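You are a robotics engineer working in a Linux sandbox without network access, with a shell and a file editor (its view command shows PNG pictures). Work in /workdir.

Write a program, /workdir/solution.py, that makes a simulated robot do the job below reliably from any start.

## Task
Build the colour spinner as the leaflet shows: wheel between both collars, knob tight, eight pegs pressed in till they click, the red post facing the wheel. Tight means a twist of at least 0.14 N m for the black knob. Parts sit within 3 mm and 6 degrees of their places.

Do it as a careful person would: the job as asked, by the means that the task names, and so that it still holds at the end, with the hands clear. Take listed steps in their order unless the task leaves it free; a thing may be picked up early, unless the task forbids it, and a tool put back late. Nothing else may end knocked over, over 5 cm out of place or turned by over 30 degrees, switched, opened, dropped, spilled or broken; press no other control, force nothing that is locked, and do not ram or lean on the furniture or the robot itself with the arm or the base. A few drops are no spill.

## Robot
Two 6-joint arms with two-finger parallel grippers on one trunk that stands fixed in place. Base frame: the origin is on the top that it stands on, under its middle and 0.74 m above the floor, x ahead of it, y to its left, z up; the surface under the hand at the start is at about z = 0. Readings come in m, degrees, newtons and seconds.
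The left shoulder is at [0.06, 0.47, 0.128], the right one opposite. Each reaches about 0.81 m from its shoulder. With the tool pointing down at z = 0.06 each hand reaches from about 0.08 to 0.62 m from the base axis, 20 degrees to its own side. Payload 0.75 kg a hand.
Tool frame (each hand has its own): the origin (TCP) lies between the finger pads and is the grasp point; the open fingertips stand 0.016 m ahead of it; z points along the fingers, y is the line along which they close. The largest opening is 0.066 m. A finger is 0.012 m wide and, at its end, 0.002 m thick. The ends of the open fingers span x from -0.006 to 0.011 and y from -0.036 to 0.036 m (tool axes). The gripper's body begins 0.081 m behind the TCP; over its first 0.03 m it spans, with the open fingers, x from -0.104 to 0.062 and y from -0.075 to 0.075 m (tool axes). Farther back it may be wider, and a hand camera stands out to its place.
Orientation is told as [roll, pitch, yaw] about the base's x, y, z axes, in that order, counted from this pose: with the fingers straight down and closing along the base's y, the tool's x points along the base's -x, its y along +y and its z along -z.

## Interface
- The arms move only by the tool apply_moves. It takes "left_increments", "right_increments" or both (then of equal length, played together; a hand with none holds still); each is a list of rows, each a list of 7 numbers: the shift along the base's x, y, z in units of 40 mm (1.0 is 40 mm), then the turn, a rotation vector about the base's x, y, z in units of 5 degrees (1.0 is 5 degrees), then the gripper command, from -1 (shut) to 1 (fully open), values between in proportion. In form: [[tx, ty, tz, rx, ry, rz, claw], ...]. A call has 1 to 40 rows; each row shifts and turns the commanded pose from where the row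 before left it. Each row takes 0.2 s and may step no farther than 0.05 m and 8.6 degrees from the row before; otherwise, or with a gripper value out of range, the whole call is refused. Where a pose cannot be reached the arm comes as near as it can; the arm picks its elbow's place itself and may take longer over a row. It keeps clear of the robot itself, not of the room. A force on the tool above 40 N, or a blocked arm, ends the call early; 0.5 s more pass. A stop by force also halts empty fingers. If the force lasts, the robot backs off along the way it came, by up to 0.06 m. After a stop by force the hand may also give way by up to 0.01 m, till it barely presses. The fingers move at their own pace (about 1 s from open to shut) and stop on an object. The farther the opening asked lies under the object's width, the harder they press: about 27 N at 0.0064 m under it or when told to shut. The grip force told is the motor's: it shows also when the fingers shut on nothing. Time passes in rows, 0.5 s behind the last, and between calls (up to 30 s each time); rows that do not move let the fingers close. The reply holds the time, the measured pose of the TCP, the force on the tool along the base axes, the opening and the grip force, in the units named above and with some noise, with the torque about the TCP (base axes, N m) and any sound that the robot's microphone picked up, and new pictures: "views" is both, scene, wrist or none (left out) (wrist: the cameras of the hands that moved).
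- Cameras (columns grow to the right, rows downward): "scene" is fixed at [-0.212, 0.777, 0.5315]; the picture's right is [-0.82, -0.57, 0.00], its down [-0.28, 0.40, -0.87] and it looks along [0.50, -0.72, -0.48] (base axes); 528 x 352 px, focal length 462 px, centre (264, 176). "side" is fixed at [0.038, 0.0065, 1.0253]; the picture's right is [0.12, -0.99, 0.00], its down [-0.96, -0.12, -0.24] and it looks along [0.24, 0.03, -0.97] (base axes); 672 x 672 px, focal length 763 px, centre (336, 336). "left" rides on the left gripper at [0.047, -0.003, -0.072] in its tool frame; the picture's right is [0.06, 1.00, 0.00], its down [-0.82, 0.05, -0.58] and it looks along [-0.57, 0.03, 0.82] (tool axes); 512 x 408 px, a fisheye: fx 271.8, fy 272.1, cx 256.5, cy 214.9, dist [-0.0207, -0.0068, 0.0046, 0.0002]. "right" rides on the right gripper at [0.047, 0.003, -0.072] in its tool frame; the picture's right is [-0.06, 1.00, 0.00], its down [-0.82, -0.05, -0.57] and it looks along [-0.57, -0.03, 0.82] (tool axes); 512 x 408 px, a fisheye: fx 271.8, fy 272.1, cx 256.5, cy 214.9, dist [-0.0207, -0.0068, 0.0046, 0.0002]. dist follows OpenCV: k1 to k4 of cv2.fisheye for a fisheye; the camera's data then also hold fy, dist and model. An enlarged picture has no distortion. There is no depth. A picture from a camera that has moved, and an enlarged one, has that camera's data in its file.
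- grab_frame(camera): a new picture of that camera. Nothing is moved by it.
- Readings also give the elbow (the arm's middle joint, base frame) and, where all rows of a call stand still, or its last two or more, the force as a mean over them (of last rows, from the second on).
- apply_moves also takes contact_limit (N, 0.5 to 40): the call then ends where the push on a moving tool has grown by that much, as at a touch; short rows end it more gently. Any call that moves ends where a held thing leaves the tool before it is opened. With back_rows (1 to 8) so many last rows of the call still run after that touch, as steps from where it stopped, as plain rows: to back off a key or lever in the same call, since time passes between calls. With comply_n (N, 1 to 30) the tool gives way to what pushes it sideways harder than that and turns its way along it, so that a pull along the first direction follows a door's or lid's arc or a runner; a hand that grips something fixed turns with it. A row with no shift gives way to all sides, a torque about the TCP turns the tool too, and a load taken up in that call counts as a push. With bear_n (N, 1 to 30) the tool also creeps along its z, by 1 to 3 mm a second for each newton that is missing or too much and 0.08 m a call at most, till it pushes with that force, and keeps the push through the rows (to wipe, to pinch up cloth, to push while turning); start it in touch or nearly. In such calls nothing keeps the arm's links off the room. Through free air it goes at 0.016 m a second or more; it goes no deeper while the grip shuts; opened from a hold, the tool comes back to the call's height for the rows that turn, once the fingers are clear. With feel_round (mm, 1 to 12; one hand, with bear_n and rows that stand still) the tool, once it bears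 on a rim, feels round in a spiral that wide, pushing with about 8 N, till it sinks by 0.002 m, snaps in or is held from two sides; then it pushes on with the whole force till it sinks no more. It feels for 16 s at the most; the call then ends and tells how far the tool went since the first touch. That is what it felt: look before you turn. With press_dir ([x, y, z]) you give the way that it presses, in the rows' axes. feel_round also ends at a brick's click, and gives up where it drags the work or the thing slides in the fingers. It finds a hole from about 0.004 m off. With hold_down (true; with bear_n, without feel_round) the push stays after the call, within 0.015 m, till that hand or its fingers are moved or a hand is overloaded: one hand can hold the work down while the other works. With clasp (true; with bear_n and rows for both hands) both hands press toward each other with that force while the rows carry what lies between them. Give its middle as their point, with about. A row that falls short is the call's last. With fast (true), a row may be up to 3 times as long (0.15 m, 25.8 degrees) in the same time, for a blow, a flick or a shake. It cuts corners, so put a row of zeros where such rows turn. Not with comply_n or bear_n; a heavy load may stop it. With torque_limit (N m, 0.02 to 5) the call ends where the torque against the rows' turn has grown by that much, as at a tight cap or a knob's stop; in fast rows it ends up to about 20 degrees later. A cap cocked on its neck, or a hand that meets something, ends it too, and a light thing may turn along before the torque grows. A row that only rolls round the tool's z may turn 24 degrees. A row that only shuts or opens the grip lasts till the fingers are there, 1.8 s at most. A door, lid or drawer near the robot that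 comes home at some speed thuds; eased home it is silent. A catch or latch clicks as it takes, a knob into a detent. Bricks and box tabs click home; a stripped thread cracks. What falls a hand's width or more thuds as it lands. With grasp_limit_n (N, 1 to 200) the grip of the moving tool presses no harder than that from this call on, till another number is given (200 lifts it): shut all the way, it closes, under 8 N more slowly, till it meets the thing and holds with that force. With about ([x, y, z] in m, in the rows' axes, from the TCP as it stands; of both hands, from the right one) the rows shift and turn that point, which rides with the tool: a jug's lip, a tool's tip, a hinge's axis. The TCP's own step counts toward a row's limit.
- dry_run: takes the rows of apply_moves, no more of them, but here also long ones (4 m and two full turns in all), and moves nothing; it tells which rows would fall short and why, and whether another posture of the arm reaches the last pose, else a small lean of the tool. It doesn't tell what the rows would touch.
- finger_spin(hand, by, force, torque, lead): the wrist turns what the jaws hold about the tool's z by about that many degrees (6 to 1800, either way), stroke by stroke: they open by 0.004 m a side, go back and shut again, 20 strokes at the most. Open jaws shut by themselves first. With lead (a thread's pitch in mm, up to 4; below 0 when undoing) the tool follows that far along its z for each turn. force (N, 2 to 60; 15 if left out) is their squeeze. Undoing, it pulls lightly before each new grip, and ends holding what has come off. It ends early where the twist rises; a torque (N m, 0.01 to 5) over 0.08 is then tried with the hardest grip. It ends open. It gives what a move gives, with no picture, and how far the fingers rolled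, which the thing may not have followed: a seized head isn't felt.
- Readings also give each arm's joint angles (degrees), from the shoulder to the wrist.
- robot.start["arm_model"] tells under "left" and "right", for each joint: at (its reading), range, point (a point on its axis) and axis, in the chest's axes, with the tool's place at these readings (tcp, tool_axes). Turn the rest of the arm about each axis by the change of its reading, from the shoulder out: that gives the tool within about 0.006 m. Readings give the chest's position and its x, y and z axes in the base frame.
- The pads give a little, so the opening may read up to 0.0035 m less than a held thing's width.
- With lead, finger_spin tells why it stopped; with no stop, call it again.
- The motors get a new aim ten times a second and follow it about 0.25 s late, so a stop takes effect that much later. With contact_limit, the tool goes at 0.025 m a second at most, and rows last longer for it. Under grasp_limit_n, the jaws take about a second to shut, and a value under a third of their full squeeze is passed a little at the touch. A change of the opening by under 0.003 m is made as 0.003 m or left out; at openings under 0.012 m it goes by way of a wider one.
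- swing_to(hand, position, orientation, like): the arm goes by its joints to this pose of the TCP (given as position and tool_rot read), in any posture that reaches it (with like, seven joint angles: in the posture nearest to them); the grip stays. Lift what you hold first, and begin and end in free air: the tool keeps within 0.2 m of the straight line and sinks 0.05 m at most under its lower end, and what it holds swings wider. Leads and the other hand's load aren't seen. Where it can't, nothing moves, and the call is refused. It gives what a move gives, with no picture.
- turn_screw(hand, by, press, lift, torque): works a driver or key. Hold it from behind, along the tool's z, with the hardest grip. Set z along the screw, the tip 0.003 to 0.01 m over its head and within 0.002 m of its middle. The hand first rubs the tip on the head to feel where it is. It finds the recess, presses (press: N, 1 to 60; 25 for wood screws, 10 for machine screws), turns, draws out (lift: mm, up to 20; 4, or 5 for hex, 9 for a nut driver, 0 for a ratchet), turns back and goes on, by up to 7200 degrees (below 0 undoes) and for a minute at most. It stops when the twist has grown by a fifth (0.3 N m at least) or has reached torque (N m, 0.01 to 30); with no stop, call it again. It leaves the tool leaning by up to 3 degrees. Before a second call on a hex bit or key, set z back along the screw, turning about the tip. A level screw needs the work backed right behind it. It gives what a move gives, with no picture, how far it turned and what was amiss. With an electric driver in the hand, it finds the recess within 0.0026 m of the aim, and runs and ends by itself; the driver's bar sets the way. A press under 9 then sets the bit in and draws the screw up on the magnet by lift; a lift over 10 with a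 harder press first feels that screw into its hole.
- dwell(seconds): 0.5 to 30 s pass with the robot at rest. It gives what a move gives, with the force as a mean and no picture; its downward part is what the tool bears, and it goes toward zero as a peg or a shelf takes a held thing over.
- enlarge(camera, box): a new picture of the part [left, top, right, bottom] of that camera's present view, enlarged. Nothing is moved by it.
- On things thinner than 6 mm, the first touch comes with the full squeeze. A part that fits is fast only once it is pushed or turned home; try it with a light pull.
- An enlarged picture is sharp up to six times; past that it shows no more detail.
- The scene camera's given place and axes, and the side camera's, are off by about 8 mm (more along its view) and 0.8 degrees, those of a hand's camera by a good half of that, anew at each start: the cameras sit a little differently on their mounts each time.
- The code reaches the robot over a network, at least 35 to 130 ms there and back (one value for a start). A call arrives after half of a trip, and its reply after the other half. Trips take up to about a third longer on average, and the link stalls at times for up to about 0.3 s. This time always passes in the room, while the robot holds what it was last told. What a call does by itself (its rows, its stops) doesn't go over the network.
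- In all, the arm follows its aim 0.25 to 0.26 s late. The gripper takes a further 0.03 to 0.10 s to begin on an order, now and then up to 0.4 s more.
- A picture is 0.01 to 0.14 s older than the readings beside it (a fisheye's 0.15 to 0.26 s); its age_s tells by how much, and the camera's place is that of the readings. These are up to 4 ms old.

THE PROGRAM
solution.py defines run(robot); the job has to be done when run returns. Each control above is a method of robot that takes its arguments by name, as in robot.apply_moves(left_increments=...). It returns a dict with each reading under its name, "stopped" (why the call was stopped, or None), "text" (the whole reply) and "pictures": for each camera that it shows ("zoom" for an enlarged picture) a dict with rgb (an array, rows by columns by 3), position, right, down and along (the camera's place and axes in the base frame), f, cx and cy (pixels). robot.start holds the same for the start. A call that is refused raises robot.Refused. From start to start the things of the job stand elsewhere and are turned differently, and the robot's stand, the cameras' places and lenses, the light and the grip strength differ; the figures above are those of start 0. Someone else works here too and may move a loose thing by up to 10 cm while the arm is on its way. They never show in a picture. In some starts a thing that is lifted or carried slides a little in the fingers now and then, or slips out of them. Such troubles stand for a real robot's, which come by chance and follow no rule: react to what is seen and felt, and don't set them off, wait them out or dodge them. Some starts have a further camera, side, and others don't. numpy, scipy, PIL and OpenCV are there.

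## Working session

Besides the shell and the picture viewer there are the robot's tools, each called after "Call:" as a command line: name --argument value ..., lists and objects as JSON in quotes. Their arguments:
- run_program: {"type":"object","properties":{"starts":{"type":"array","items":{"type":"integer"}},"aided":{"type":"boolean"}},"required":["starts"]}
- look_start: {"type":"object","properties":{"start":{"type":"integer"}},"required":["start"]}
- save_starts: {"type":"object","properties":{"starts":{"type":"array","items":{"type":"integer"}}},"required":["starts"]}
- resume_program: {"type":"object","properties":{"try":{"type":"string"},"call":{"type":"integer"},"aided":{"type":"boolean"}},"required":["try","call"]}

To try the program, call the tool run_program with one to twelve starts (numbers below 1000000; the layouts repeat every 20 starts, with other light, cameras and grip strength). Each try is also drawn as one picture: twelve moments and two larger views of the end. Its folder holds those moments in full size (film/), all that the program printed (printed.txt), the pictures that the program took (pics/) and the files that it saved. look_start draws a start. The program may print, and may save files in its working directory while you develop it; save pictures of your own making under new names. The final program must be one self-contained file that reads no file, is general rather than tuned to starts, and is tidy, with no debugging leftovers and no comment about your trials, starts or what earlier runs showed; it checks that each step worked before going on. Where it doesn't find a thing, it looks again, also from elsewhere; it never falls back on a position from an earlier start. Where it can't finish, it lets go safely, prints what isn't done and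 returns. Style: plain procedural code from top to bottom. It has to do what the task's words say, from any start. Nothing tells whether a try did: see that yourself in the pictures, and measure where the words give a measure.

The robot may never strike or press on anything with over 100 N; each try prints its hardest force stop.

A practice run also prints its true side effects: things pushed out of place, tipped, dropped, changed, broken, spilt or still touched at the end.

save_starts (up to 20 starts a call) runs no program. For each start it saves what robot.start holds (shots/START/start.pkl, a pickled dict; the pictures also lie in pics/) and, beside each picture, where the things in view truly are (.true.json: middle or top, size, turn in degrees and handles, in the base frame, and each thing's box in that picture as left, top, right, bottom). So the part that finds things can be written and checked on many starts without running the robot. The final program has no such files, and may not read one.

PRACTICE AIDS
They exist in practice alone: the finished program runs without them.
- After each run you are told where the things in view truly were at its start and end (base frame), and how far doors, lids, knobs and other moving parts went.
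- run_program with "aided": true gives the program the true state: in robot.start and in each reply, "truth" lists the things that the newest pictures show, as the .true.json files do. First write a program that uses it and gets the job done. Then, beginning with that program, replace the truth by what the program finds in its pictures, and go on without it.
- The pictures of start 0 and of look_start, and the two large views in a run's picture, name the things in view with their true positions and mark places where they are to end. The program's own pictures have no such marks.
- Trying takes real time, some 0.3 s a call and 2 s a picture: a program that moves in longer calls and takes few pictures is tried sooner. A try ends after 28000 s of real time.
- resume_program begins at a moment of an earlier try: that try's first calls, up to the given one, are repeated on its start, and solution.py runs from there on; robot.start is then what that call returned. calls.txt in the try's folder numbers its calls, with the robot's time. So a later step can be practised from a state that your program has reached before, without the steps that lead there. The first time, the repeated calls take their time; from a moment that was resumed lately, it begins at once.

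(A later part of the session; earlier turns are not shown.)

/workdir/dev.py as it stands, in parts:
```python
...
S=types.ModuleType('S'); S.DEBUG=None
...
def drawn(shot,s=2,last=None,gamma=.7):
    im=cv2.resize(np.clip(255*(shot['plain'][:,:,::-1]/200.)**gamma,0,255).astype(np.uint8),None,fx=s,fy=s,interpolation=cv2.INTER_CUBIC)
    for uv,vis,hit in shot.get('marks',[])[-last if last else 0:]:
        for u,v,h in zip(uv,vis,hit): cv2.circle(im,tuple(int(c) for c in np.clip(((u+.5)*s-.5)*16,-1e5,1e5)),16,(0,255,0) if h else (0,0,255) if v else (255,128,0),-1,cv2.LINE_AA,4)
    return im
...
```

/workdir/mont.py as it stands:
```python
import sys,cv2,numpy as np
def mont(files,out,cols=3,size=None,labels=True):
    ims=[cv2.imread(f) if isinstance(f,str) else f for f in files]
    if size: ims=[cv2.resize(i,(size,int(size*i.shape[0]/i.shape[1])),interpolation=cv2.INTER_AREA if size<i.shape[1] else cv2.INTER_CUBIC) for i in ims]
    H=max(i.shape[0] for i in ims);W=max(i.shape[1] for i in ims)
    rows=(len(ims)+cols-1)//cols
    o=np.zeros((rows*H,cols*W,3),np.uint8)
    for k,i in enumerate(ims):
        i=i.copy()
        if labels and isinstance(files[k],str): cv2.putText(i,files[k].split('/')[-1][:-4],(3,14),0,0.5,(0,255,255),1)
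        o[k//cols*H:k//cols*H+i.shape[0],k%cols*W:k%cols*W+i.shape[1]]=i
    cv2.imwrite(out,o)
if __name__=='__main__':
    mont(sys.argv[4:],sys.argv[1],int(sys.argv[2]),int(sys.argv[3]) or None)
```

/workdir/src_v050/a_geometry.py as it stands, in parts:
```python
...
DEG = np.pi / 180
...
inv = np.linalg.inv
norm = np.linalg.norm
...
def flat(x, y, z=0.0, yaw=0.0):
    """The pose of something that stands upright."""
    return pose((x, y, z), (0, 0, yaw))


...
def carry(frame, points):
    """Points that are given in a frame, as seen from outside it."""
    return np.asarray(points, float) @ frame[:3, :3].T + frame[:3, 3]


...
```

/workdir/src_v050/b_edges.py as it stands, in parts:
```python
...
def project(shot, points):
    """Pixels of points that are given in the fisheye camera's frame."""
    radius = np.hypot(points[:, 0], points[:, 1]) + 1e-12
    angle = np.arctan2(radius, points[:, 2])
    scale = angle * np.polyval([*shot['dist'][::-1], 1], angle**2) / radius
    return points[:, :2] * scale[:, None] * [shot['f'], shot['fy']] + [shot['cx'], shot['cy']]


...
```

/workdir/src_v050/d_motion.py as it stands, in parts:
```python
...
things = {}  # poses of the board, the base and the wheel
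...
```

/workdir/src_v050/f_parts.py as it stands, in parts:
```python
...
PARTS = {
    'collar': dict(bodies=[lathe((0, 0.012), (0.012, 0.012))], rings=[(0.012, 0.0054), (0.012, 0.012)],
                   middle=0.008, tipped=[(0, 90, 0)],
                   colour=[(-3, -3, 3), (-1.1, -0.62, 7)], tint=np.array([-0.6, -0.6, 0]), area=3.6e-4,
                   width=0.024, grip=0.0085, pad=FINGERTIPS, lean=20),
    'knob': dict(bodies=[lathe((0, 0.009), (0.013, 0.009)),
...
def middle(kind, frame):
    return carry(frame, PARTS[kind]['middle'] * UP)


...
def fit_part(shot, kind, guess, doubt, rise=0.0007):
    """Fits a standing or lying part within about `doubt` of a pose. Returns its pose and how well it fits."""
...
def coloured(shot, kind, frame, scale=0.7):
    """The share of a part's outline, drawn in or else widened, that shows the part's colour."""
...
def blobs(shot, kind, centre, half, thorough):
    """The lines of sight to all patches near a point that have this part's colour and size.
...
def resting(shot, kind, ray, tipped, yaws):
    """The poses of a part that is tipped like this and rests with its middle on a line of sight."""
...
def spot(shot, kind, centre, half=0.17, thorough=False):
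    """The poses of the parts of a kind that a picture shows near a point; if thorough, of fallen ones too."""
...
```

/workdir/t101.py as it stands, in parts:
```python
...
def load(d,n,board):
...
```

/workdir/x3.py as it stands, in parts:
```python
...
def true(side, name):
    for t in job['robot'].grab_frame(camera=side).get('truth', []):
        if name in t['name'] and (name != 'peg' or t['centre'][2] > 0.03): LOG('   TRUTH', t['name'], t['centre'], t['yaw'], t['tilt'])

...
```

View /workdir/m618.png

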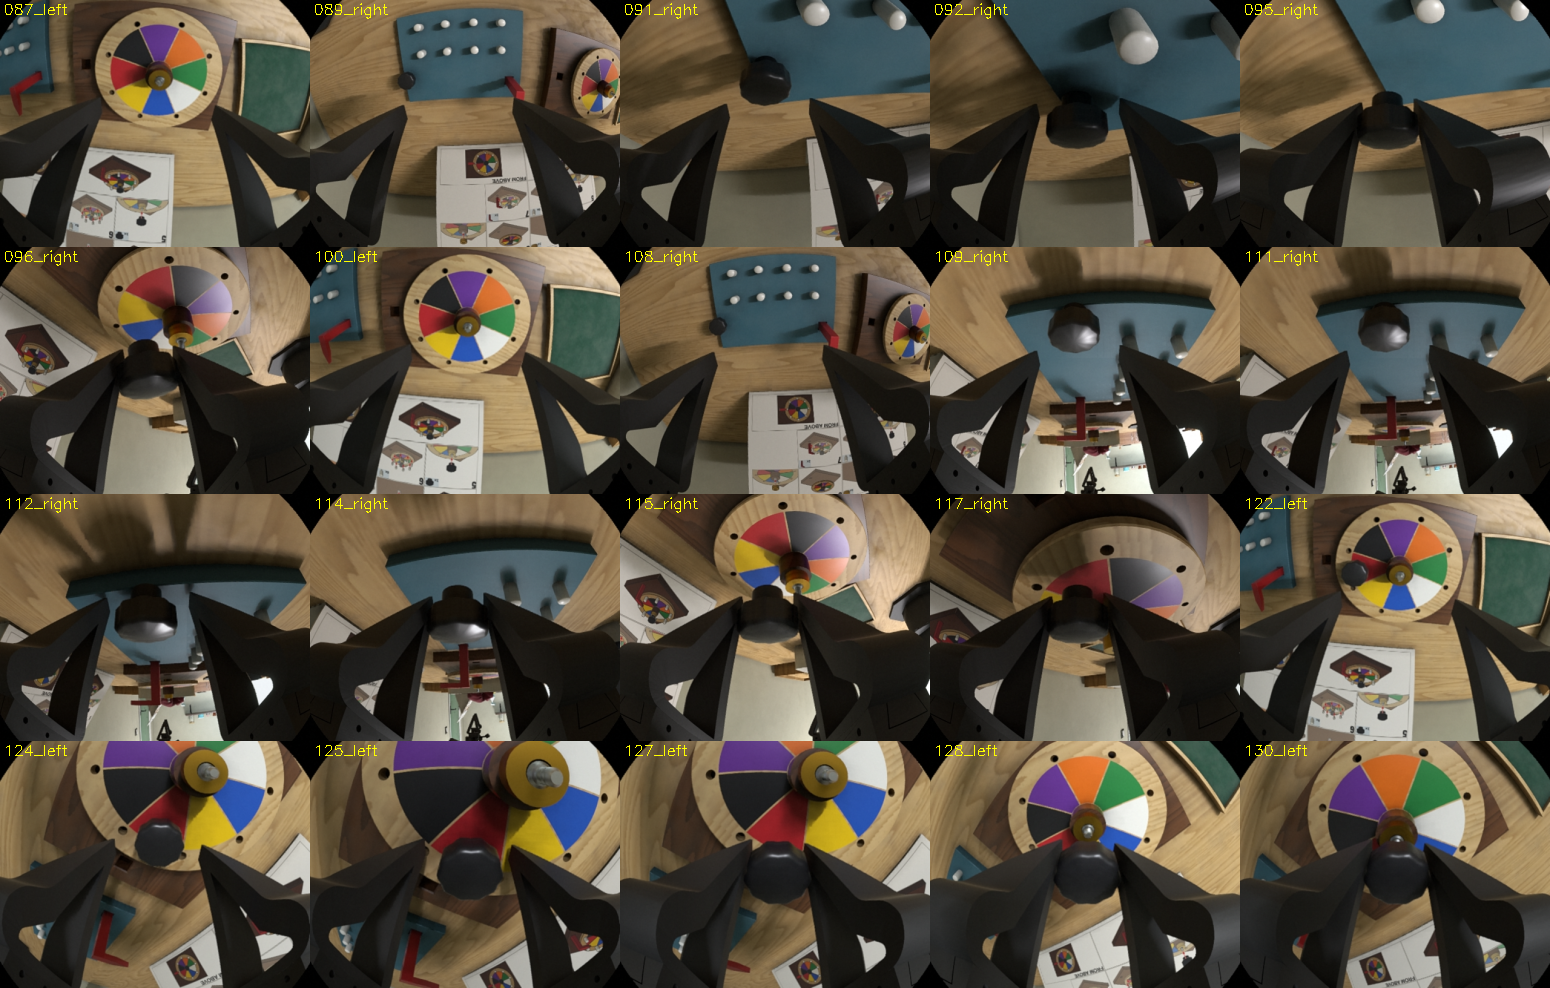

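View /workdir/m600.png

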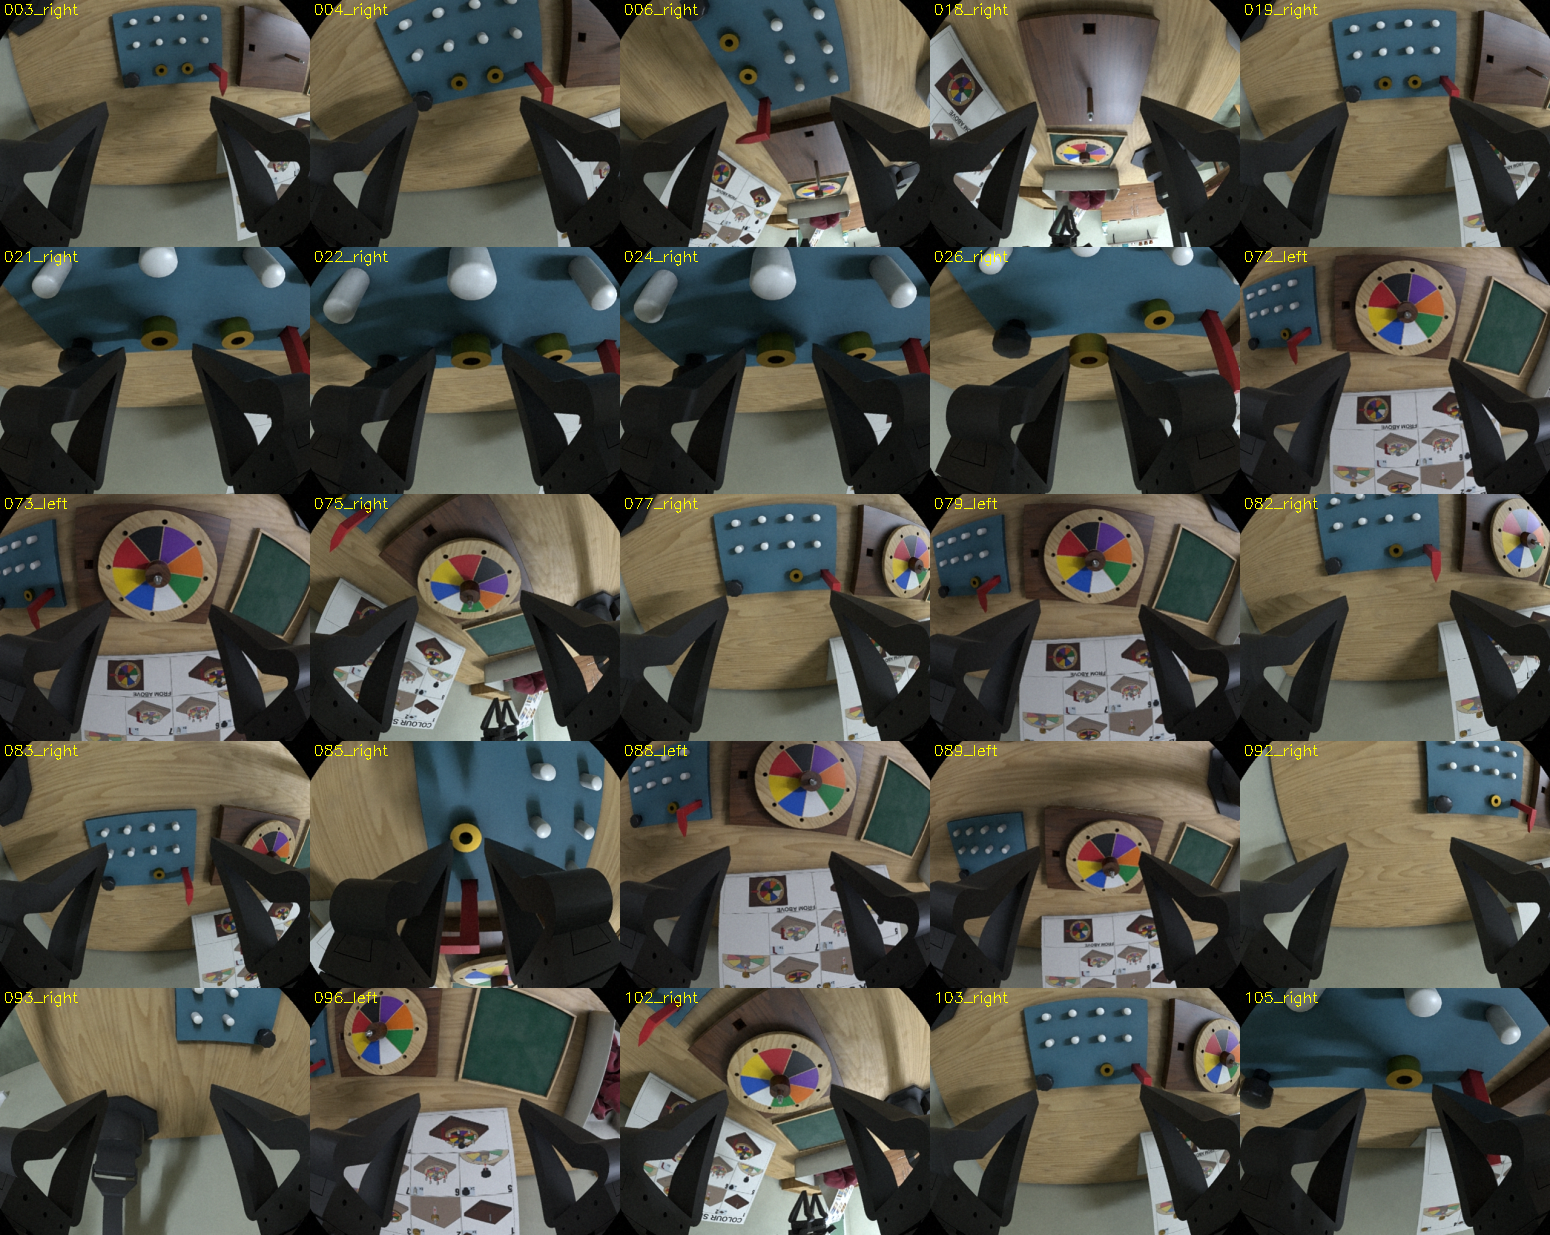

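```bash
cd /workdir; wc -l src/*; grep -n "^def " src/*.py | cut -c1-140 | sed 's/src\///' | awk -F: '{printf "%s:%s %s; ", substr($1,1,1), $2, $3}' | sed 's/def //g' | cut -c1-7000; echo; cat t101.py | head -60
```

```text
  129 src/a_geometry.py
  160 src/b_edges.py
  146 src/c_shapes.py
  184 src/d_motion.py
  142 src/e_seeing.py
  206 src/f_parts.py
  624 src/g_hands.py
  341 src/h_steps.py
 1932 total
a:23 pose(shift=(0, 0, 0), turn=(0, 0, 0)); a:31 flat(x, y, z=0.0, yaw=0.0); a:36 twist(six); a:41 untwist(frame); a:45 carry(frame, points); a:50 raised(frame, height); a:54 upright(frame); a:58 upside_down(frame); a:62 leaning(frame); a:66 covariance(spreads, axes=np.eye(4)); a:72 heading(vector); a:76 wrap(angle, period=2 * np.pi); a:80 unit(vectors); a:92 grasp_pose(point, yaw, lean=0.0, pad=(0.004, 0, 0.016)); a:97 facing(tool); a:102 forward(side, q); a:110 wrist_offset(side, tool); a:114 joints(side, tool); a:127 tool_reading(reply, side); b:5 prepared(picture); b:21 project(shot, points); b:29 sample(image, pixels); b:35 in_view(shot, pixels); b:43 find_edges(shot, pixels, normals, reach, tint); b:74 fit_outline(shot, outline, seen, doubt, reaches, tint=None, start=None); b:106 line(start, end, count); b:112 circle(centre, radius, count, first=0.0, last=2 * np.pi); b:118 rectangle(centre, length, width, count); b:123 joined(outlines); b:127 lathe(*profile, sides=36); b:132 block(length, width, bottom, top); b:136 silhouette(body, eye, count); b:151 silhouettes(bodies, eye, count); c:27 finger_outline(opening); c:37 finger_patches(opening); c:44 board_outline(eye); c:48 board_details(eye); c:53 base_outline(eye); c:57 base_details(eye); c:61 hole(number); c:66 spokes(aside); c:78 wheel_outline(eye); c:82 wheel_details(eye); c:86 slab_pattern(size, tint); c:94 wheel_pattern(x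, y); c:115 top_view(shot, height, centre, half, pitch); c:123 search(shot, name, floor, centre, half); d:21 require(condition, otherwise); d:26 begin(robot); d:41 arm_doubt(side); d:48 note(reply); d:59 true_pose(side, reading=None, error=None); d:66 wanted_joints(side, tool); d:74 slack(q); d:82 give(side, q, force); d:88 rows_to(side, goal); d:103 keep_lead(side); d:115 lose_aim(side); d:120 swing_up(side); d:130 regain_aim(side); d:141 move(side, *legs, opening=None, rest=0, push=None, **options); e:5 calibrate_fingers(side, shot); e:20 camera(shot); e:25 cover(shot, points, margin=3); e:31 cover_body(shot, points); e:37 look(side, *legs, opening=None); e:55 visible(shot, points); e:60 loosen(name, sideways, turn, height=0.0, tilt=0.0); e:66 forget(name); e:73 measure(shot, name, guess, reaches); e:88 adopt(name, fit); e:101 socket_darkness(shot, frame); e:109 track(shot, name, close=False); e:129 discover(shot, name, floor, centre, half); f:38 surface(kind, frame); f:43 middle(kind, frame); f:47 shown_bodies(kind, sunk); f:53 part_outline(kind, sunk=False); f:62 top_of(name); f:66 outside(name, points); f:74 relief(points, margin=0.0); f:79 support(point); f:84 fit_part(shot, kind, guess, doubt, rise=0.0007); f:102 coloured(shot, kind, frame, scale=0.7); f:113 blobs(shot, kind, centre, half, thorough); f:129 at_rest(kind, turn); f:135 resting(shot, kind, ray, tipped, yaws); f:145 open_holes(); f:149 sockets(kind); f:160 post_leans(shot); f:168 scored(shot, kind, guesses, doubt); f:183 spot(shot, kind, centre, half=0.17, thorough=False); g:11 other(side); g:15 azimuth(side, point); g:19 ease(side, tool); g:33 viewpoint(side, points, nearest=-1); g:48 hand_points(opening); g:60 cylinders(points); g:69 obstacles(kind, part); g:87 merit(side, tool, opening, around); g:101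 grasp(kind, spin, lean, pad=None); g:106 holds(kind, part); g:125 takings(kind, part); g:136 putting(kind, way, in_hand, target); g:143 suits(kind, way, target, relay); g:152 best_way(kind, grasps, target, favourite=None, relay=None); g:164 standing_relays(kind); g:177 lying_relays(kind, part); g:190 promise(way); g:195 choose_way(kind, parts, target, favourite=None, may_lie=True); g:225 lift_needed(side, tool); g:232 route(side, goal); g:241 settle(goal); g:248 park(side); g:255 view(points, favourite=None); g:267 unhidden(shot, name); g:280 tie(name); g:287 align_holes(shot); g:301 follow(shot, name, close=False); g:313 count_sectors(shot); g:328 locate(name, favourite=None, place=np.eye(4)); g:348 in_place(kind, frame); g:355 note_parts(shot, sought, centre, thorough); g:371 searches(kind); g:398 holding(); g:402 held_pose(side); g:406 grips(side, width); g:411 see_held(shot, side); g:439 refit(shot, kind, part, doubt); g:456 drawn_off(part, tool, height); g:461 approach(kind, way); g:470 find_way(kind, target, favourite); g:493 take_hold(kind, way); g:514 pick(kind, way); g:524 hover(side, anchor, place, height, tolerance, watcher=None); g:551 feel_round(side); g:560 lower(side, goal, heights); g:571 part_with(side); g:581 let_go(side, rise=0.05); g:590 put_down(side, anchor, place); g:599 put_back(side); g:608 fetch(kind, anchor, place, favourite=None); h:16 survey(); h:39 thread_on(side, anchor, place, watcher=None); h:47 standing(kind, anchor, place, side, leeway=0.002); h:61 seated(kind, anchor, place, side); h:65 add_collar(anchor, place); h:77 wheel_is_on(); h:86 seat_wheel(); h:92 add_wheel(); h:107 screw_down(side); h:144 set_on_stud(side); h:157 add_knob(); h:174 off_station(number); h:180 nearest_hole(numbers); h:184 turn_wheel(); h:205 count_pegs(); h:218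 press_in(side, goal); h:237 add_peg(number); h:254 add_pegs(count); h:270 add_post(); h:285 clear_hands(); h:303 recover(); h:316 attempt(step, *arguments); h:330 run(robot); 

from dev import *
import json
def load(d,n,board):
    f=glob.glob(f'{d}/pics/{n:03d}_*.json')[0]; p=json.load(open(f)); p['rgb']=cv2.imread(f[:-4]+'png')[:,:,::-1].copy()
    sh=S.prepared(p); seen=inv(sh['told'])@board; best=None
    for dx in (-.015,0,.015):
        for dy in (-.015,0,.015):
            D=np.diag([.02]*3+[4*DEG]*3)**2
            s=S.fit_outline(sh,S.board_outline,seen,D,(20,14,9,5),S.TEAL,(dx,dy,0,0,0,0))[0]
            r=S.fit_outline(sh,S.board_details,seen,D,(4,3,2,2),None,s)
            if best is None or r[3]>best[3]: best=r
    sh['cam']=board@inv(seen@S.twist(best[0])); sh['marks']=[]
    print('board',best[2],best[3]); return sh
S.camera=lambda sh:sh['cam']
S.job.update(bare=set(),mounted=True,pegs=[])
S.things.update(board=flat(.284,-.137,0,-92*DEG),base=flat(.302,.142,0,-88*DEG),wheel=flat(.301,.157,.036))
if __name__=='__main__':
  I=[]
  for n in (102,107,115):
    sh=load('runs/047_start532',n,S.things['board'])
    c=np.array([.284,-.137,.025]); true=flat(.335,-.239,.014,105*DEG)
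    rays=S.blobs(sh,'knob',c,.17,True); eye=sh['cam'][:3,3]
    print(n,[ (eye+r*(0.032-eye[2])/r[2])[:2]*1000 for r in rays])
    for r in rays:
        if norm((eye+r*(0.032-eye[2])/r[2])[:2]-true[:2,3])<.03:
            for g in S.resting(sh,'knob',r,(0,0,0),[0,18]):
                f,s=S.fit_part(sh,'knob',g,.005); print('  guess',g[:3,3]*1000,f[:3,3]*1000,'%.2f %.2f %.2f'%(s,S.coloured(sh,'knob',f),S.coloured(sh,'knob',f,1.3)))
    f,s=S.fit_part(sh,'knob',true,.002); print('  true',f[:3,3]*1000,'%.2f %.2f %.2f'%(s,S.coloured(sh,'knob',f),S.coloured(sh,'knob',f,1.3)))
    print('  spot',[f[:3,3]*1000 for f in S.spot(sh,'knob',c)],[f[:3,3]*1000 for f in S.spot(sh,'knob',c,thorough=True)])
    u=S.project(sh,carry(inv(sh['cam']),[S.middle('knob',true)]))[0].astype(int)
    sh['marks']=[]; S.fit_part(sh,'knob',true,.002)
    im=drawn(sh,6,1)[(u[1]-40)*6:(u[1]+40)*6,(u[0]-40)*6:(u[0]+40)*6]; I.append(im)
    m=cv2.inRange(sh['tints'],*PARTS['knob']['colour'])[u[1]-40:u[1]+40,u[0]-40:u[0]+40]; I.append(cv2.cvtColor(cv2.resize(m,None,fx=6,fy=6,interpolation=0),cv2.COLOR_GRAY2BGR))
    print('  tints',np.median(sh['tints'][u[1]-6:u[1]+6,u[0]-6:u[0]+6].reshape(-1,3),0))
  mont(I[::2]+I[1::2],'v/k.png',3,360)
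```

```bash
cd /workdir; grep -n "is to be found within reach" -B75 -A5 solution.py | cut -c1-150
```

```text
1361-    held = arms[side]['held']
1362-    kind, axes = held['kind'], flat(0, 0, PARTS[held['kind']]['grip'], held['way']['spin'])
1363-    require(grips(side, held['way']['width']), f'the {kind} is not in the fingers')
1364-    if held['way']['lean'] is None:
1365-        return
1366-    outline, seen = part_outline(kind), inv(camera(shot)) @ held_pose(side)
1367-    doubt = covariance([0.002, 0.002, 0.002, 2 * DEG, 2 * DEG, 3 * DEG] if kind == 'wheel' else
1368-                       [0.002, 0.0007, 0.002, 1 * DEG, 3 * DEG, 5 * DEG if kind == 'knob' else 0.01], axes)
1369-    fits = [fit_outline(shot, outline, seen, doubt, reaches) for reaches in ((3, 2, 2), (12, 8, 5, 3, 2))]
1370-    shift, _, share, hits = max(fits, key=lambda fit: fit[3])
1371-    if share < 0.7:
1372-        slides = [axes @ pose((0, 0, drop), (0, swing * DEG, 0)) @ inv(axes)
1373-                  for drop in (0, -0.004) for swing in (-12, 0, 12)]
1374-        slides += [flat(x, y, 0, turn * DEG) for x in (-0.012, 0, 0.012) for y in (-0.012, 0, 0.012)
1375-                   for turn in (-6, 0, 6) if kind == 'wheel']
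1376-        slid = max((fit_outline(shot, outline, seen @ slide, doubt, (12, 8, 5, 3, 2)) + (slide,) for slide in slides),
1377-                   key=lambda fit: fit[3])
1378-        if slid[2] > 0.75 and slid[3] > 1.2 * hits:
1379-            shift, share = untwist(slid[4] @ twist(slid[0])), slid[2]
1380-    held.update(sure=share > 0.33, clearest=max(held['clearest'], share))
1381-    if share > max(0.42, (0.6 if kind == 'post' else 0.78) * held['clearest']):
1382-        held['pose'] = held['pose'] @ twist(shift)
1383-    require(held['sure'], f'the {kind} is not seen in the fingers')
1384-
1385-
1386-def refit(shot, kind, part, doubt):
1387-    """A part's pose in a new picture."""
1388-    if kind == 'wheel':
1389-        require(follow(shot, 'wheel'), 'the wheel is not where it was')
1390-        return things['wheel']
1391-    name = support(middle(kind, part))
1392-    if name:
1393-        place = inv(things[name]) @ part
1394-        follow(shot, name)
1395-        part = things[name] @ place
1396-    part, share = max((fit_part(shot, kind, part @ flat(0, 0, 0, turn * DEG), each) for each in (doubt, 0.001)
1397-                       for turn in ((0, 12, -12) if kind == 'knob' else (0,))), key=lambda fit: fit[1])
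1398-    require(share + 0.3 * coloured(shot, kind, part) > 0.55, f'the {kind} is not where it was')
1399-    return part
1400-
1401-
1402-def drawn_off(part, tool, height):
1403-    """A tool's pose, shifted along the axis of a standing part, or straight up from a lying one."""
1404-    return pose(height * (part[:3, 2] if upright(part) else UP)) @ tool
1405-
1406-
1407-def approach(kind, way):
1408-    """Brings the open hand over a part. Returns its picture, and how high it is above the grasp."""
1409-    side, goal = way['side'], way['part'] @ way['hold']
1410-    over = surface(kind, way['part'])[:, 2].max() + 0.012 - carry(goal, FINGERTIPS)[2]
1411-    park(other(side))
1412-    goal = drawn_off(way['part'], goal, over)
1413-    return look(side, *route(side, raised(goal, 0.02)), (goal, SLOW), opening=way['opening']), over
1414-
1415-
1416-def find_way(kind, target, favourite):
1417-    """Finds a loose part of this kind and a way to bring it to the target."""
1418-    for parts, doubtful in searches(kind):
1419-        for _ in range(3):
1420-            way = choose_way(kind, parts, target, favourite)
1421-            if way['merit'] < -0.1:
1422-                break
1423-            if not doubtful:
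1424-                return way
1425-            centre, axis = middle(kind, way['part']), way['part'][:3, 2]
1426-            shot = unhidden(approach(kind, way)[0], 'wheel')
1427-            parts = [frame for frame in spot(shot, kind, centre, 0.07 if kind == 'post' else 0.03, True)
1428-                     if norm(middle(kind, frame) - centre) < 0.02][:1]
1429-            if not parts:
1430-                part, share = fit_part(shot, kind, way['part'], 0.004)
1431-                parts = [part] if share > (0.55 if kind == 'collar' else 0.75) else []  # brass may glare
1432-            job['loose'][kind] = parts + [frame for frame in job['loose'][kind] if frame is not way['part']]
1433-            if parts and norm(middle(kind, parts[0]) - centre) < 0.005 and (
1434-                    abs(parts[0][:3, 2] @ axis) if kind == 'collar' else parts[0][:3, 2] @ axis) > 0.97:
1435-                return way
1436:    raise Trouble(f'no loose {kind} is to be found within reach')
1437-
1438-
1439-def take_hold(kind, way):
1440-    """Comes down on a part, looking as it goes, and shuts the fingers on it."""
1441-    side, arm = way['side'], arms[way['side']]
```

```bash
cd /workdir; sed -n 1,206p src/f_parts.py | cut -c1-150; sed -n 345,397p src/g_hands.py | cut -c1-150
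```

```text
# ---------------------------------------------------------------- the small parts

SHAFT = np.vstack([block(0.0138, 0.0126, -0.01, 0.072), block(0.0126, 0.0138, -0.01, 0.072)])
POINTER = np.array([[x, y, z] for z in (0.0645, 0.072)
                    for x, y in ((0, -0.007), (0, 0.007), (0.022, -0.007), (0.022, 0.007), (0.042, 0))])
FINGERTIPS = (0.004, 0, 0.0135)
LEAFLET = 0.46  # the leaflet, with its pictures of the parts, stands farther ahead than this

# bodies: convex pieces; rings: round edges, as height and radius; middle: its height on the axis;
# tipped: rotation vectors, in degrees, of the ways in which it can lie;
# colour: the range of its tints; tint: how it stands out; area: as seen from above;
# grip, pad: the height on its axis and the point of the tool that meet in a grasp; lean: the best one.
PARTS = {
    'collar': dict(bodies=[lathe((0, 0.012), (0.012, 0.012))], rings=[(0.012, 0.0054), (0.012, 0.012)],
                   middle=0.008, tipped=[(0, 90, 0)],
                   colour=[(-3, -3, 3), (-1.1, -0.62, 7)], tint=np.array([-0.6, -0.6, 0]), area=3.6e-4,
                   width=0.024, grip=0.0085, pad=FINGERTIPS, lean=20),
    'knob': dict(bodies=[lathe((0, 0.009), (0.013, 0.009)),
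                         lathe((0.0125, 0.016), (0.025, 0.016), (0.027, 0.008), sides=10)], rings=[],
                 middle=0.018, tipped=[(0, 62, 0), (0, 92, 0), (0, 180, 0)],
                 colour=[(-0.35, -0.2, 0), (0.2, 0.2, 4.1)], tint=-UP, area=8e-4,
                 width=0.031, grip=0.019, pad=(0, 0, 0.002), lean=0),
    'peg': dict(bodies=[PEG_BODY, lathe((0, 0.0033), (-0.0062, 0.0033), (-0.008, 0.0021))], rings=[],
                middle=0.008, tipped=[(0, 90, 0), (0, 0, 0), (0, 180, 0)],
                colour=[(-0.3, -0.16, 4.1), (0.2, 0.2, 7)], tint=UP, area=2.4e-4,
                width=0.013, grip=0.0073, pad=FINGERTIPS, lean=25),
    'post': dict(bodies=[SHAFT, POINTER], rings=[],
                 middle=0.038, tipped=[(90, 0, 0), (-90, 0, 0), (0, -90, 0), (0, 0, 0)],
                 colour=[(-3, 0.55, 0), (0.2, 4, 7)], tint=np.array([0, 0.8, 0]), area=13e-4,
                 width=0.014, grip=0.047, pad=FINGERTIPS, lean=20),
    'wheel': dict(bodies=[WHEEL_DISC, lathe((DISC, HUB_RADIUS), (HUB_TOP, HUB_RADIUS))],
                  width=0.032, grip=DISC + 0.021, pad=(0.002, 0, 0), lean=0),
}


def surface(kind, frame):
    """Points on a part at this pose."""
    return carry(frame, np.vstack(PARTS[kind]['bodies']))


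def middle(kind, frame):
    return carry(frame, PARTS[kind]['middle'] * UP)


def shown_bodies(kind, sunk):
    """A part's convex pieces, less the foot or the pin if that is sunk in a hole."""
    floor = 0 if sunk else -1
    return [np.maximum(body, [-1, -1, floor]) for body in PARTS[kind]['bodies'] if body[:, 2].max() > floor]


def part_outline(kind, sunk=False):
    """The function that gives a part's outline as seen from an eye."""
    if kind == 'wheel':
        return wheel_details
    bodies = shown_bodies(kind, sunk)
    rings = [circle(height * UP, radius, 16) for height, radius in PARTS[kind]['rings']]
    return lambda eye: joined([silhouettes(bodies, eye, 48)] + rings)


def top_of(name):
    return things[name][2, 3] + BIG[name]['face']


def outside(name, points):
    """How far these points lie outside the board, the base or the wheel, as seen from above."""
    local = carry(inv(things[name]), points)[..., :2]
    if name == 'wheel':
        return norm(local, axis=-1) - WHEEL_RADIUS
    return (abs(local) - np.array(BOARD_SIZE if name == 'board' else BASE_SIZE) / 2).max(-1)


def relief(points, margin=0.0):
    """The height of the table, the board, the base or the wheel under these points."""
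    return np.max([top_of(name) * (outside(name, points) < margin) for name in things], axis=0)


def support(point):
    """Which of the big things lies under a point, if any."""
    return next((name for name in things if abs(top_of(name) - relief(point)) < 1e-6), None)


def fit_part(shot, kind, guess, doubt, rise=0.0007):
    """Fits a standing or lying part within about `doubt` of a pose. Returns its pose and how well it fits."""
    seen = inv(camera(shot)) @ guess
    reach = 1.5 * doubt * shot['f'] / norm(seen[:3, 3])
    turn = {'knob': 15 * DEG, 'post': 5 * DEG}.get(kind, 0.001) if upright(guess) else 12 * DEG
    askew, tilt = kind == 'post' and guess[2, 2] < 0.99, 0.5 * DEG
    if askew:
        rise, tilt = (rise, 3 * DEG) if upright(guess) else (doubt, 1500 * DEG * doubt)
    spread = covariance([doubt, doubt, rise, tilt, tilt, turn], inv(guess))
    outline = part_outline(kind, upright(guess))
    start = fit_outline(shot, outline, seen, spread, [size for size in (20, 14, 9) if size < reach] + [5],
                        PARTS[kind]['tint'])[0]
    shift, _, share, hits = fit_outline(shot, outline, seen, spread, (3, 2, 2), None, start)
    found = guess @ twist(shift) if askew else flat(0, 0, 0, guess[2, :3] @ shift[3:]) @ guess
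    found[:3, 3] = carry(guess, shift[:3])
    return found, share * (hits > 20)


def coloured(shot, kind, frame, scale=0.7):
    """The share of a part's outline, drawn in or else widened, that shows the part's colour."""
    seen = inv(camera(shot)) @ frame
    bodies = shown_bodies(kind, upright(frame))
    rims = [silhouette(body, inv(seen)[:3, 3], 24)[0] for body in (bodies if scale < 1 else [np.vstack(bodies)])]
    pixels = project(shot, carry(seen, np.vstack([rim.mean(0) + scale * (rim - rim.mean(0)) for rim in rims])))
    matching = cv2.inRange(sample(shot['tints'], pixels[None]), *PARTS[kind]['colour'])[0] > 0
    shown = in_view(shot, pixels)
    return (matching & shown).sum() / max(shown.sum(), 0.4 * len(shown))


def blobs(shot, kind, centre, half, thorough):
    """The lines of sight to all patches near a point that have this part's colour and size.

    A thorough search also combs larger patches, as a part may touch a sector of its own colour.
    """
    pixels, points = top_view(shot, centre[2], centre, half, 0.001)
    mask = cv2.inRange(sample(shot['tints'], pixels), *PARTS[kind]['colour']) * in_view(shot, pixels)
    count, labels, stats, _ = cv2.connectedComponentsWithStats(cv2.morphologyEx(mask, cv2.MORPH_OPEN, np.ones((3, 3))))
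    sizes = stats[:, cv2.CC_STAT_AREA] * 1e-6 / PARTS[kind]['area']
    found = [points[labels == k].mean(0) for k in range(1, count) if 0.25 < sizes[k] < 3.5]
    for k in range(1, count):
        if thorough and 1.6 < sizes[k] < 0.004 / PARTS[kind]['area']:
            found += list(points[::12, ::12][labels[::12, ::12] == k])
    return [unit(point - camera(shot)[:3, 3]) for point in found]


def at_rest(kind, turn):
    """The pose of a part that is turned like this and lies with its middle over the origin."""
    frame = pose(turn=turn) @ flat(0, 0, -PARTS[kind]['middle'])
    return raised(frame, -surface(kind, frame)[:, 2].min())


def resting(shot, kind, ray, tipped, yaws):
    """The poses of a part that is tipped like this and rests with its middle on a line of sight."""
    eye, rest, frames = camera(shot)[:3, 3], at_rest(kind, np.array(tipped) * DEG), []
    for floor in [0, *map(top_of, things)]:
        place = eye + ray * (floor + middle(kind, rest)[2] - eye[2]) / ray[2]
        if relief(place, -0.004) - 0.001 < floor < relief(place, 0.004) + 0.001:
            frames += [flat(*place[:2], floor, yaw * DEG) @ rest for yaw in yaws]
    return frames


def open_holes():
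    return [k for k in range(8) if k not in job['pegs']]


def sockets(kind):
    """The poses that a loose peg or the post can have upright in a hole."""
    if kind == 'post':
        return [things[name] @ flat(*place, k * 90 * DEG)
                for name, place in (('board', POST_PLACE), ('base', SOCKET)) for k in range(4)]
    places = [carry(things['board'], place) for place in PEG_PLACES]
    if job['mounted']:
        places += [carry(things['wheel'], hole(k) + 0.002 * UP) for k in open_holes()]
    return [flat(*place) for place in places if kind == 'peg']


def post_leans(shot):
    """The likeliest poses of a post that leans in the board's socket, which is a loose fit."""
    tilts = np.arange(-18, 19, 4.5) * DEG
    guesses = [frame @ pose((0.003 * y, -0.003 * x, 0), (x, y, 0))
               for frame in sockets('post')[:4] for x in tilts for y in tilts if np.hypot(x, y) > 8 * DEG]
    return sorted(guesses, key=lambda guess: -coloured(shot, 'post', guess))[:4]


def scored(shot, kind, guesses, doubt):
    """The poses and scores of the fits that start from these poses and show the part's colour."""
    fits = []
    for frame, share in (fit_part(shot, kind, guess, doubt) for guess in guesses if visible(shot, middle(kind, guess))):
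        points = surface(kind, frame)
        hidden = 1 - visible(shot, points).mean()
        above = carry(frame, np.vstack(shown_bodies(kind, upright(frame))))
        buried = (relief(above, -0.003) - above[:, 2]).max() > 0.005
        score = share - 0.3 * hidden - 0.03 * (not upright(frame)) - 0.2 * buried - (0.1 + hidden) * leaning(frame)
        if score > 0.6 and hidden < (0.7 if kind == 'post' else 0.35) and (
                coloured(shot, kind, frame) > (0.6 if kind == 'post' else 0.15)):
            fits.append((frame, score - 0.6 * coloured(shot, kind, frame, 1.3)))
    return fits


def spot(shot, kind, centre, half=0.17, thorough=False):
    """The poses of the parts of a kind that a picture shows near a point; if thorough, of fallen ones too."""
    eye, apart = camera(shot)[:3, 3], 0.03 if kind == 'post' else 0.8 * PARTS[kind]['width']

    def beside(frame, ray):
        return norm(np.cross(middle(kind, frame) - eye, ray)) < apart

    guesses = sockets(kind) + (post_leans(shot) if kind == 'post' else [])
    fits = scored(shot, kind, [guess for guess in guesses if abs(guess[:3, 3] - centre)[:2].max() < half], 0.004)
    for ray in blobs(shot, kind, centre, half, thorough):
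        yaws = {'collar': [0], 'knob': [0, 18]}.get(kind, [])
        fits += scored(shot, kind, resting(shot, kind, ray, (0, 0, 0), yaws), 0.005)
        settled = kind != 'knob' and any(score > 0.9 and beside(frame, ray) for frame, score in fits)
        if thorough and not settled:
            for tipped in PARTS[kind]['tipped']:
                yaws = np.arange(0, 360, 22.5) if kind == 'post' or tipped[1] % 180 else [0, 18]
                fits += scored(shot, kind, resting(shot, kind, ray, tipped, yaws), 0.007)
    found = []
    for frame, score in sorted(fits, key=lambda fit: -fit[1]):
        if score > 0.5 and frame[0, 3] < LEAFLET and not any(
                beside(better, unit(middle(kind, frame) - eye)) for better in found):
            found.append(frame)
            LOG('   spot', kind, middle(kind, frame) * 1000, frame[:3, 2], '%.0f %.2f col %.2f' % (heading(frame[:, 0]) / DEG, score, coloured(shot, k
    return found
    raise Trouble(f'the {name} is not to be found')


def in_place(kind, frame):
    """Whether a part at this pose is one of those that are already fitted."""
    if norm(frame[:2, 3] - carry(things['base'], SPINDLE)[:2]) < 0.012:
        return True
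    return kind == 'peg' and any(norm((frame[:3, 3] - carry(things['wheel'], hole(k)))[:2]) < 0.01 for k in job['pegs'])


def note_parts(shot, sought, centre, thorough):
    """Brings the loose parts up to date with a picture. Returns those of the kind sought, the handiest first."""
    shot.setdefault('marks', [])  #DEV
    shot, seen = unhidden(shot, 'wheel'), {}
    for kind, known in job['loose'].items():
        found = spot(shot, kind, centre * [1, 1, 0] + 0.025 * UP, thorough=thorough and kind == sought)
        seen[kind] = [frame for frame in found if not in_place(kind, frame)]
        job['loose'][kind] = seen[kind] + [frame for frame in known if not visible(shot, middle(kind, frame))]
    for k, place in enumerate(carry(things['board'], PEG_PLACES)):
        if any(norm(frame[:3, 3] - place) < 0.005 for frame in job['loose']['peg']):
            job['bare'].discard(k)
        elif visible(shot, place):
            job['bare'].add(k)
    return sorted(seen[sought], key=lambda frame: norm(frame[:3, 3] - SHOULDER['right']))


def searches(kind):
    """Looks, view after view, for loose parts of a kind: where one was left, on the board, then all round.

    Yields the parts of each view, and whether they have to be looked at more closely.
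    """
    if kind == 'wheel':
        yield [things['wheel']], False
        return
    left_at, upset = job['left_at'], job['upset']
    job.update(left_at=None, upset=False)
    places = [(name, things[name][:3, 3]) for name in ('board', 'base')] + [(None, point) for point in TABLE]
    if left_at is not None:
        places.sort(key=lambda place: (place[0] is None, norm(place[1] - left_at)))
        places.insert(0, (support(left_at), left_at))
    for name, point in places:
        if name:
            shot = locate(name, place=flat(*POST_PLACE + 0.04 * UP) if (name, kind) == ('board', 'post') else np.eye(4))
        else:
            shot = view(rectangle(point * [1, 1, 0], 0.18, 0.22, 6)[0])
        if not upset:
            yield note_parts(shot, kind, point, False), False
        for part in sorted(note_parts(shot, kind, point, True), key=upright):
            yield [part], True


# ---------------------------------------------------------------- taking and putting
```

```bash
cd /workdir; cat > t104.py <<'E'
from t101 import *
import sys
# start 600 layout 0
S.things.update(board=flat(.29,-.133,0,-90*DEG))
import re
E
grep -h "peg board\|spindle base" start0/pics/000_scene.json | head -2 | cut -c1-200; ls shots | head -30 | tr '\n' ' '; python3 - <<'E'
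import json,glob
f=glob.glob('/workdir/shots/0/**/*.true.json',recursive=True); print(f[:3])
for t in json.load(open(f[0])) if isinstance(json.load(open(f[0])),list) else json.load(open(f[0])).get('things',[]):
    print({k:t[k] for k in list(t)[:4]})
E
```

```text
0 1 10 11 12 13 14 15 16 17 18 19 2 225 226 3 300 301 302 303 304 305 306 307 308 309 310 311 312 313 ['/workdir/shots/0/pics/000_side.true.json', '/workdir/shots/0/pics/000_scene.true.json', '/workdir/shots/0/pics/000_right.true.json']
{'name': 'spindle base', 'centre': [0.295, 0.139, 0.046], 'size': [0.23, 0.19, 0.091], 'yaw': -93.0}
{'name': 'brass collar', 'centre': [0.34, -0.103, 0.02], 'size': [0.024, 0.024, 0.012], 'yaw': -90.0}
{'name': 'colour wheel', 'centre': [0.321, 0.407, 0.022], 'size': [0.17, 0.17, 0.032], 'yaw': -99.0}
{'name': 'brass collar', 'centre': [0.34, -0.157, 0.02], 'size': [0.024, 0.024, 0.012], 'yaw': -90.0}
{'name': 'red marker post', 'centre': [0.358, -0.046, 0.045], 'size': [0.049, 0.014, 0.082], 'yaw': -180.0}
{'name': 'black knob', 'centre': [0.352, -0.219, 0.028], 'size': [0.032, 0.032, 0.027], 'yaw': -45.0}
{'name': 'white peg', 'centre': [0.28, -0.065, 0.02], 'size': [0.013, 0.013, 0.028], 'yaw': -90.0}
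{'name': 'white peg', 'centre': [0.28, -0.11, 0.02], 'size': [0.013, 0.013, 0.028], 'yaw': -90.0}
{'name': 'white peg', 'centre': [0.28, -0.155, 0.02], 'size': [0.013, 0.013, 0.028], 'yaw': -90.0}
{'name': 'white peg', 'centre': [0.28, -0.2, 0.02], 'size': [0.013, 0.013, 0.028], 'yaw': -90.0}
{'name': 'white peg', 'centre': [0.232, -0.065, 0.02], 'size': [0.013, 0.013, 0.028], 'yaw': -90.0}
{'name': 'white peg', 'centre': [0.232, -0.11, 0.02], 'size': [0.013, 0.013, 0.028], 'yaw': -90.0}
{'name': 'white peg', 'centre': [0.232, -0.155, 0.02], 'size': [0.013, 0.013, 0.028], 'yaw': -90.0}
{'name': 'white peg', 'centre': [0.232, -0.2, 0.02], 'size': [0.013, 0.013, 0.028], 'yaw': -90.0}
{'name': 'peg board', 'centre': [0.29, -0.133, 0.007], 'size': [0.22, 0.17, 0.014], 'yaw': -90.0}
{'name': 'colour spinner leaflet', 'centre': [0.586, 0.203, 0.133], 'size': [0.42, 0.193, 0.265], 'yaw': -84.0}
```

```bash
cd /workdir; head -20 dev.py | cut -c1-140; cat > t104.py <<'E'
from t101 import *
S.things.update(board=flat(.29,-.133,0,-90*DEG),base=flat(.295,.139,0,-93*DEG),wheel=flat(.296,.154,.036))
I=[]
for n in (19,77,82,83,103):
    sh=load('runs/050_start600',n,S.things['board'])
    c=np.array([.29,-.133,.025]); true=flat(.34,-.103,.014,0)
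    rays=S.blobs(sh,'collar',c,.17,True); eye=sh['cam'][:3,3]
    print(n,[ (eye+r*(0.022-eye[2])/r[2])[:2]*1000 for r in rays])
    for r in rays:
        if norm((eye+r*(0.022-eye[2])/r[2])[:2]-true[:2,3])<.03:
            for g in S.resting(sh,'collar',r,(0,0,0),[0]):
                f,s=S.fit_part(sh,'collar',g,.005); print('  guess',g[:3,3]*1000,f[:3,3]*1000,'%.2f %.2f %.2f'%(s,S.coloured(sh,'collar',f),S.coloured(sh,'collar',f,1.3)))
    f,s=S.fit_part(sh,'collar',true,.002); print('  true',f[:3,3]*1000,'%.2f %.2f %.2f'%(s,S.coloured(sh,'collar',f),S.coloured(sh,'collar',f,1.3)))
    print('  spot',[f[:3,3]*1000 for f in S.spot(sh,'collar',c)],[(f[:3,3]*1000,f[:3,2]) for f in S.spot(sh,'collar',c,thorough=True)])
    u=S.project(sh,carry(inv(sh['cam']),[S.middle('collar',true)]))[0].astype(int)
    sh['marks']=[]; S.fit_part(sh,'collar',true,.002)
    im=drawn(sh,6,1)[(u[1]-30)*6:(u[1]+30)*6,(u[0]-30)*6:(u[0]+30)*6]; I.append(im)
    m=cv2.inRange(sh['tints'],*PARTS['collar']['colour'])[u[1]-30:u[1]+30,u[0]-30:u[0]+30]; I.append(cv2.cvtColor(cv2.resize(m,None,fx=6,fy=6,interpolation=0),cv2.COLOR_GRAY2BGR))
mont(I[::2]+I[1::2],'v/k.png',5,280)
E
python3 t104.py 2>&1 | cut -c1-260 | head -60
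```

```text
import sys,types,pickle,numpy as np,cv2,glob
from mont import mont
np.set_printoptions(precision=2,suppress=True,linewidth=220)
def source(): return ''.join(open(f).read() for f in sorted(glob.glob('/workdir/src/*.py')))
S=types.ModuleType('S'); S.DEBUG=None
open('/tmp/S.py','w').write(source())
exec(compile(source(),'/tmp/S.py','exec'),S.__dict__)
globals().update({k:v for k,v in S.__dict__.items() if not k.startswith('__')})
def dbg(shot,frame,points,visible,hits): shot.setdefault('marks',[]).append((S.project(shot,S.carry(frame,points)),visible,hits))
S.DEBUG=dbg; S.LOG=print; S.KEEP=lambda *a:0
def drawn(shot,s=2,last=None,gamma=.7):
    im=cv2.resize(np.clip(255*(shot['plain'][:,:,::-1]/200.)**gamma,0,255).astype(np.uint8),None,fx=s,fy=s,interpolation=cv2.INTER_CUBIC)
    for uv,vis,hit in shot.get('marks',[])[-last if last else 0:]:
        for u,v,h in zip(uv,vis,hit): cv2.circle(im,tuple(int(c) for c in np.clip(((u+.5)*s-.5)*16,-1e5,1e5)),16,(0,255,0) if h else (0,0,25
    return im
def dataset(st,run='006'):
    out,pics,tr=pickle.load(open(f'/workdir/runs/{run}_start{st}/data.pkl','rb')); V=[]
    for h,d,png,r,cmd in pics:
        d=dict(d); d['rgb']=cv2.imdecode(png,1)[:,:,::-1].copy(); d['h']=h; d['r']=r; d['cmd']=cmd; V.append(S.prepared(d))
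    return V,tr
board 0.917910447761194 246
19 [array([ 341.39, -158.12]), array([ 342.58, -101.06])]
  guess [ 342.58 -101.06   14.  ] [ 340.38 -103.12   13.93] 0.95 0.58 0.00
  true [ 340.36 -103.13   13.97] 0.95 0.58 0.00
   spot collar [ 340.19 -157.33   21.92] [0. 0. 1.] 0 0.95 col 0.62
   spot collar [ 340.38 -103.12   21.93] [0. 0. 1.] 0 0.95 col 0.58
   spot collar [ 340.19 -157.33   21.92] [0. 0. 1.] 0 0.95 col 0.62
   spot collar [ 340.38 -103.12   21.93] [0. 0. 1.] 0 0.95 col 0.58
  spot [array([ 340.19, -157.33,   13.92]), array([ 340.38, -103.12,   13.93])] [(array([ 340.19, -157.33,   13.92]), array([0., 0., 1.])), (array([ 340.38, -103.12,   13.93]), array([0., 0., 1.]))]
board 0.9104477611940298 244
77 []
  true [ 340.39 -103.     13.98] 0.94 0.62 0.00
  spot [] []
board 0.8763440860215054 163
82 []
  true [ 340.22 -103.17   13.98] 0.97 0.79 0.00
  spot [] []
board 0.8694029850746269 233
83 [array([ 341.81, -103.47])]
  guess [ 341.81 -103.47   14.  ] [ 340.67 -103.24   13.92] 0.96 0.08 0.00
  true [ 340.57 -103.24   13.99] 0.96 0.08 0.00
   spot collar [ 337.61 -103.12   25.96] [1. 0. 0.] 0 0.77 col 0.25
  spot [] [(array([ 329.61, -103.15,   25.96]), array([1., 0., 0.]))]
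board 0.9067164179104478 243
103 [array([ 340.1 , -104.97])]
  guess [ 340.1  -104.97   14.  ] [ 340.37 -103.15   13.95] 0.95 0.58 0.00
  true [ 340.36 -103.14   13.96] 0.95 0.58 0.00
   spot collar [ 340.37 -103.15   21.95] [0. 0. 1.] -0 0.95 col 0.58
   spot collar [ 340.37 -103.15   21.95] [0. 0. 1.] -0 0.95 col 0.58
  spot [array([ 340.37, -103.15,   13.95])] [(array([ 340.37, -103.15,   13.95]), array([0., 0., 1.]))]
```

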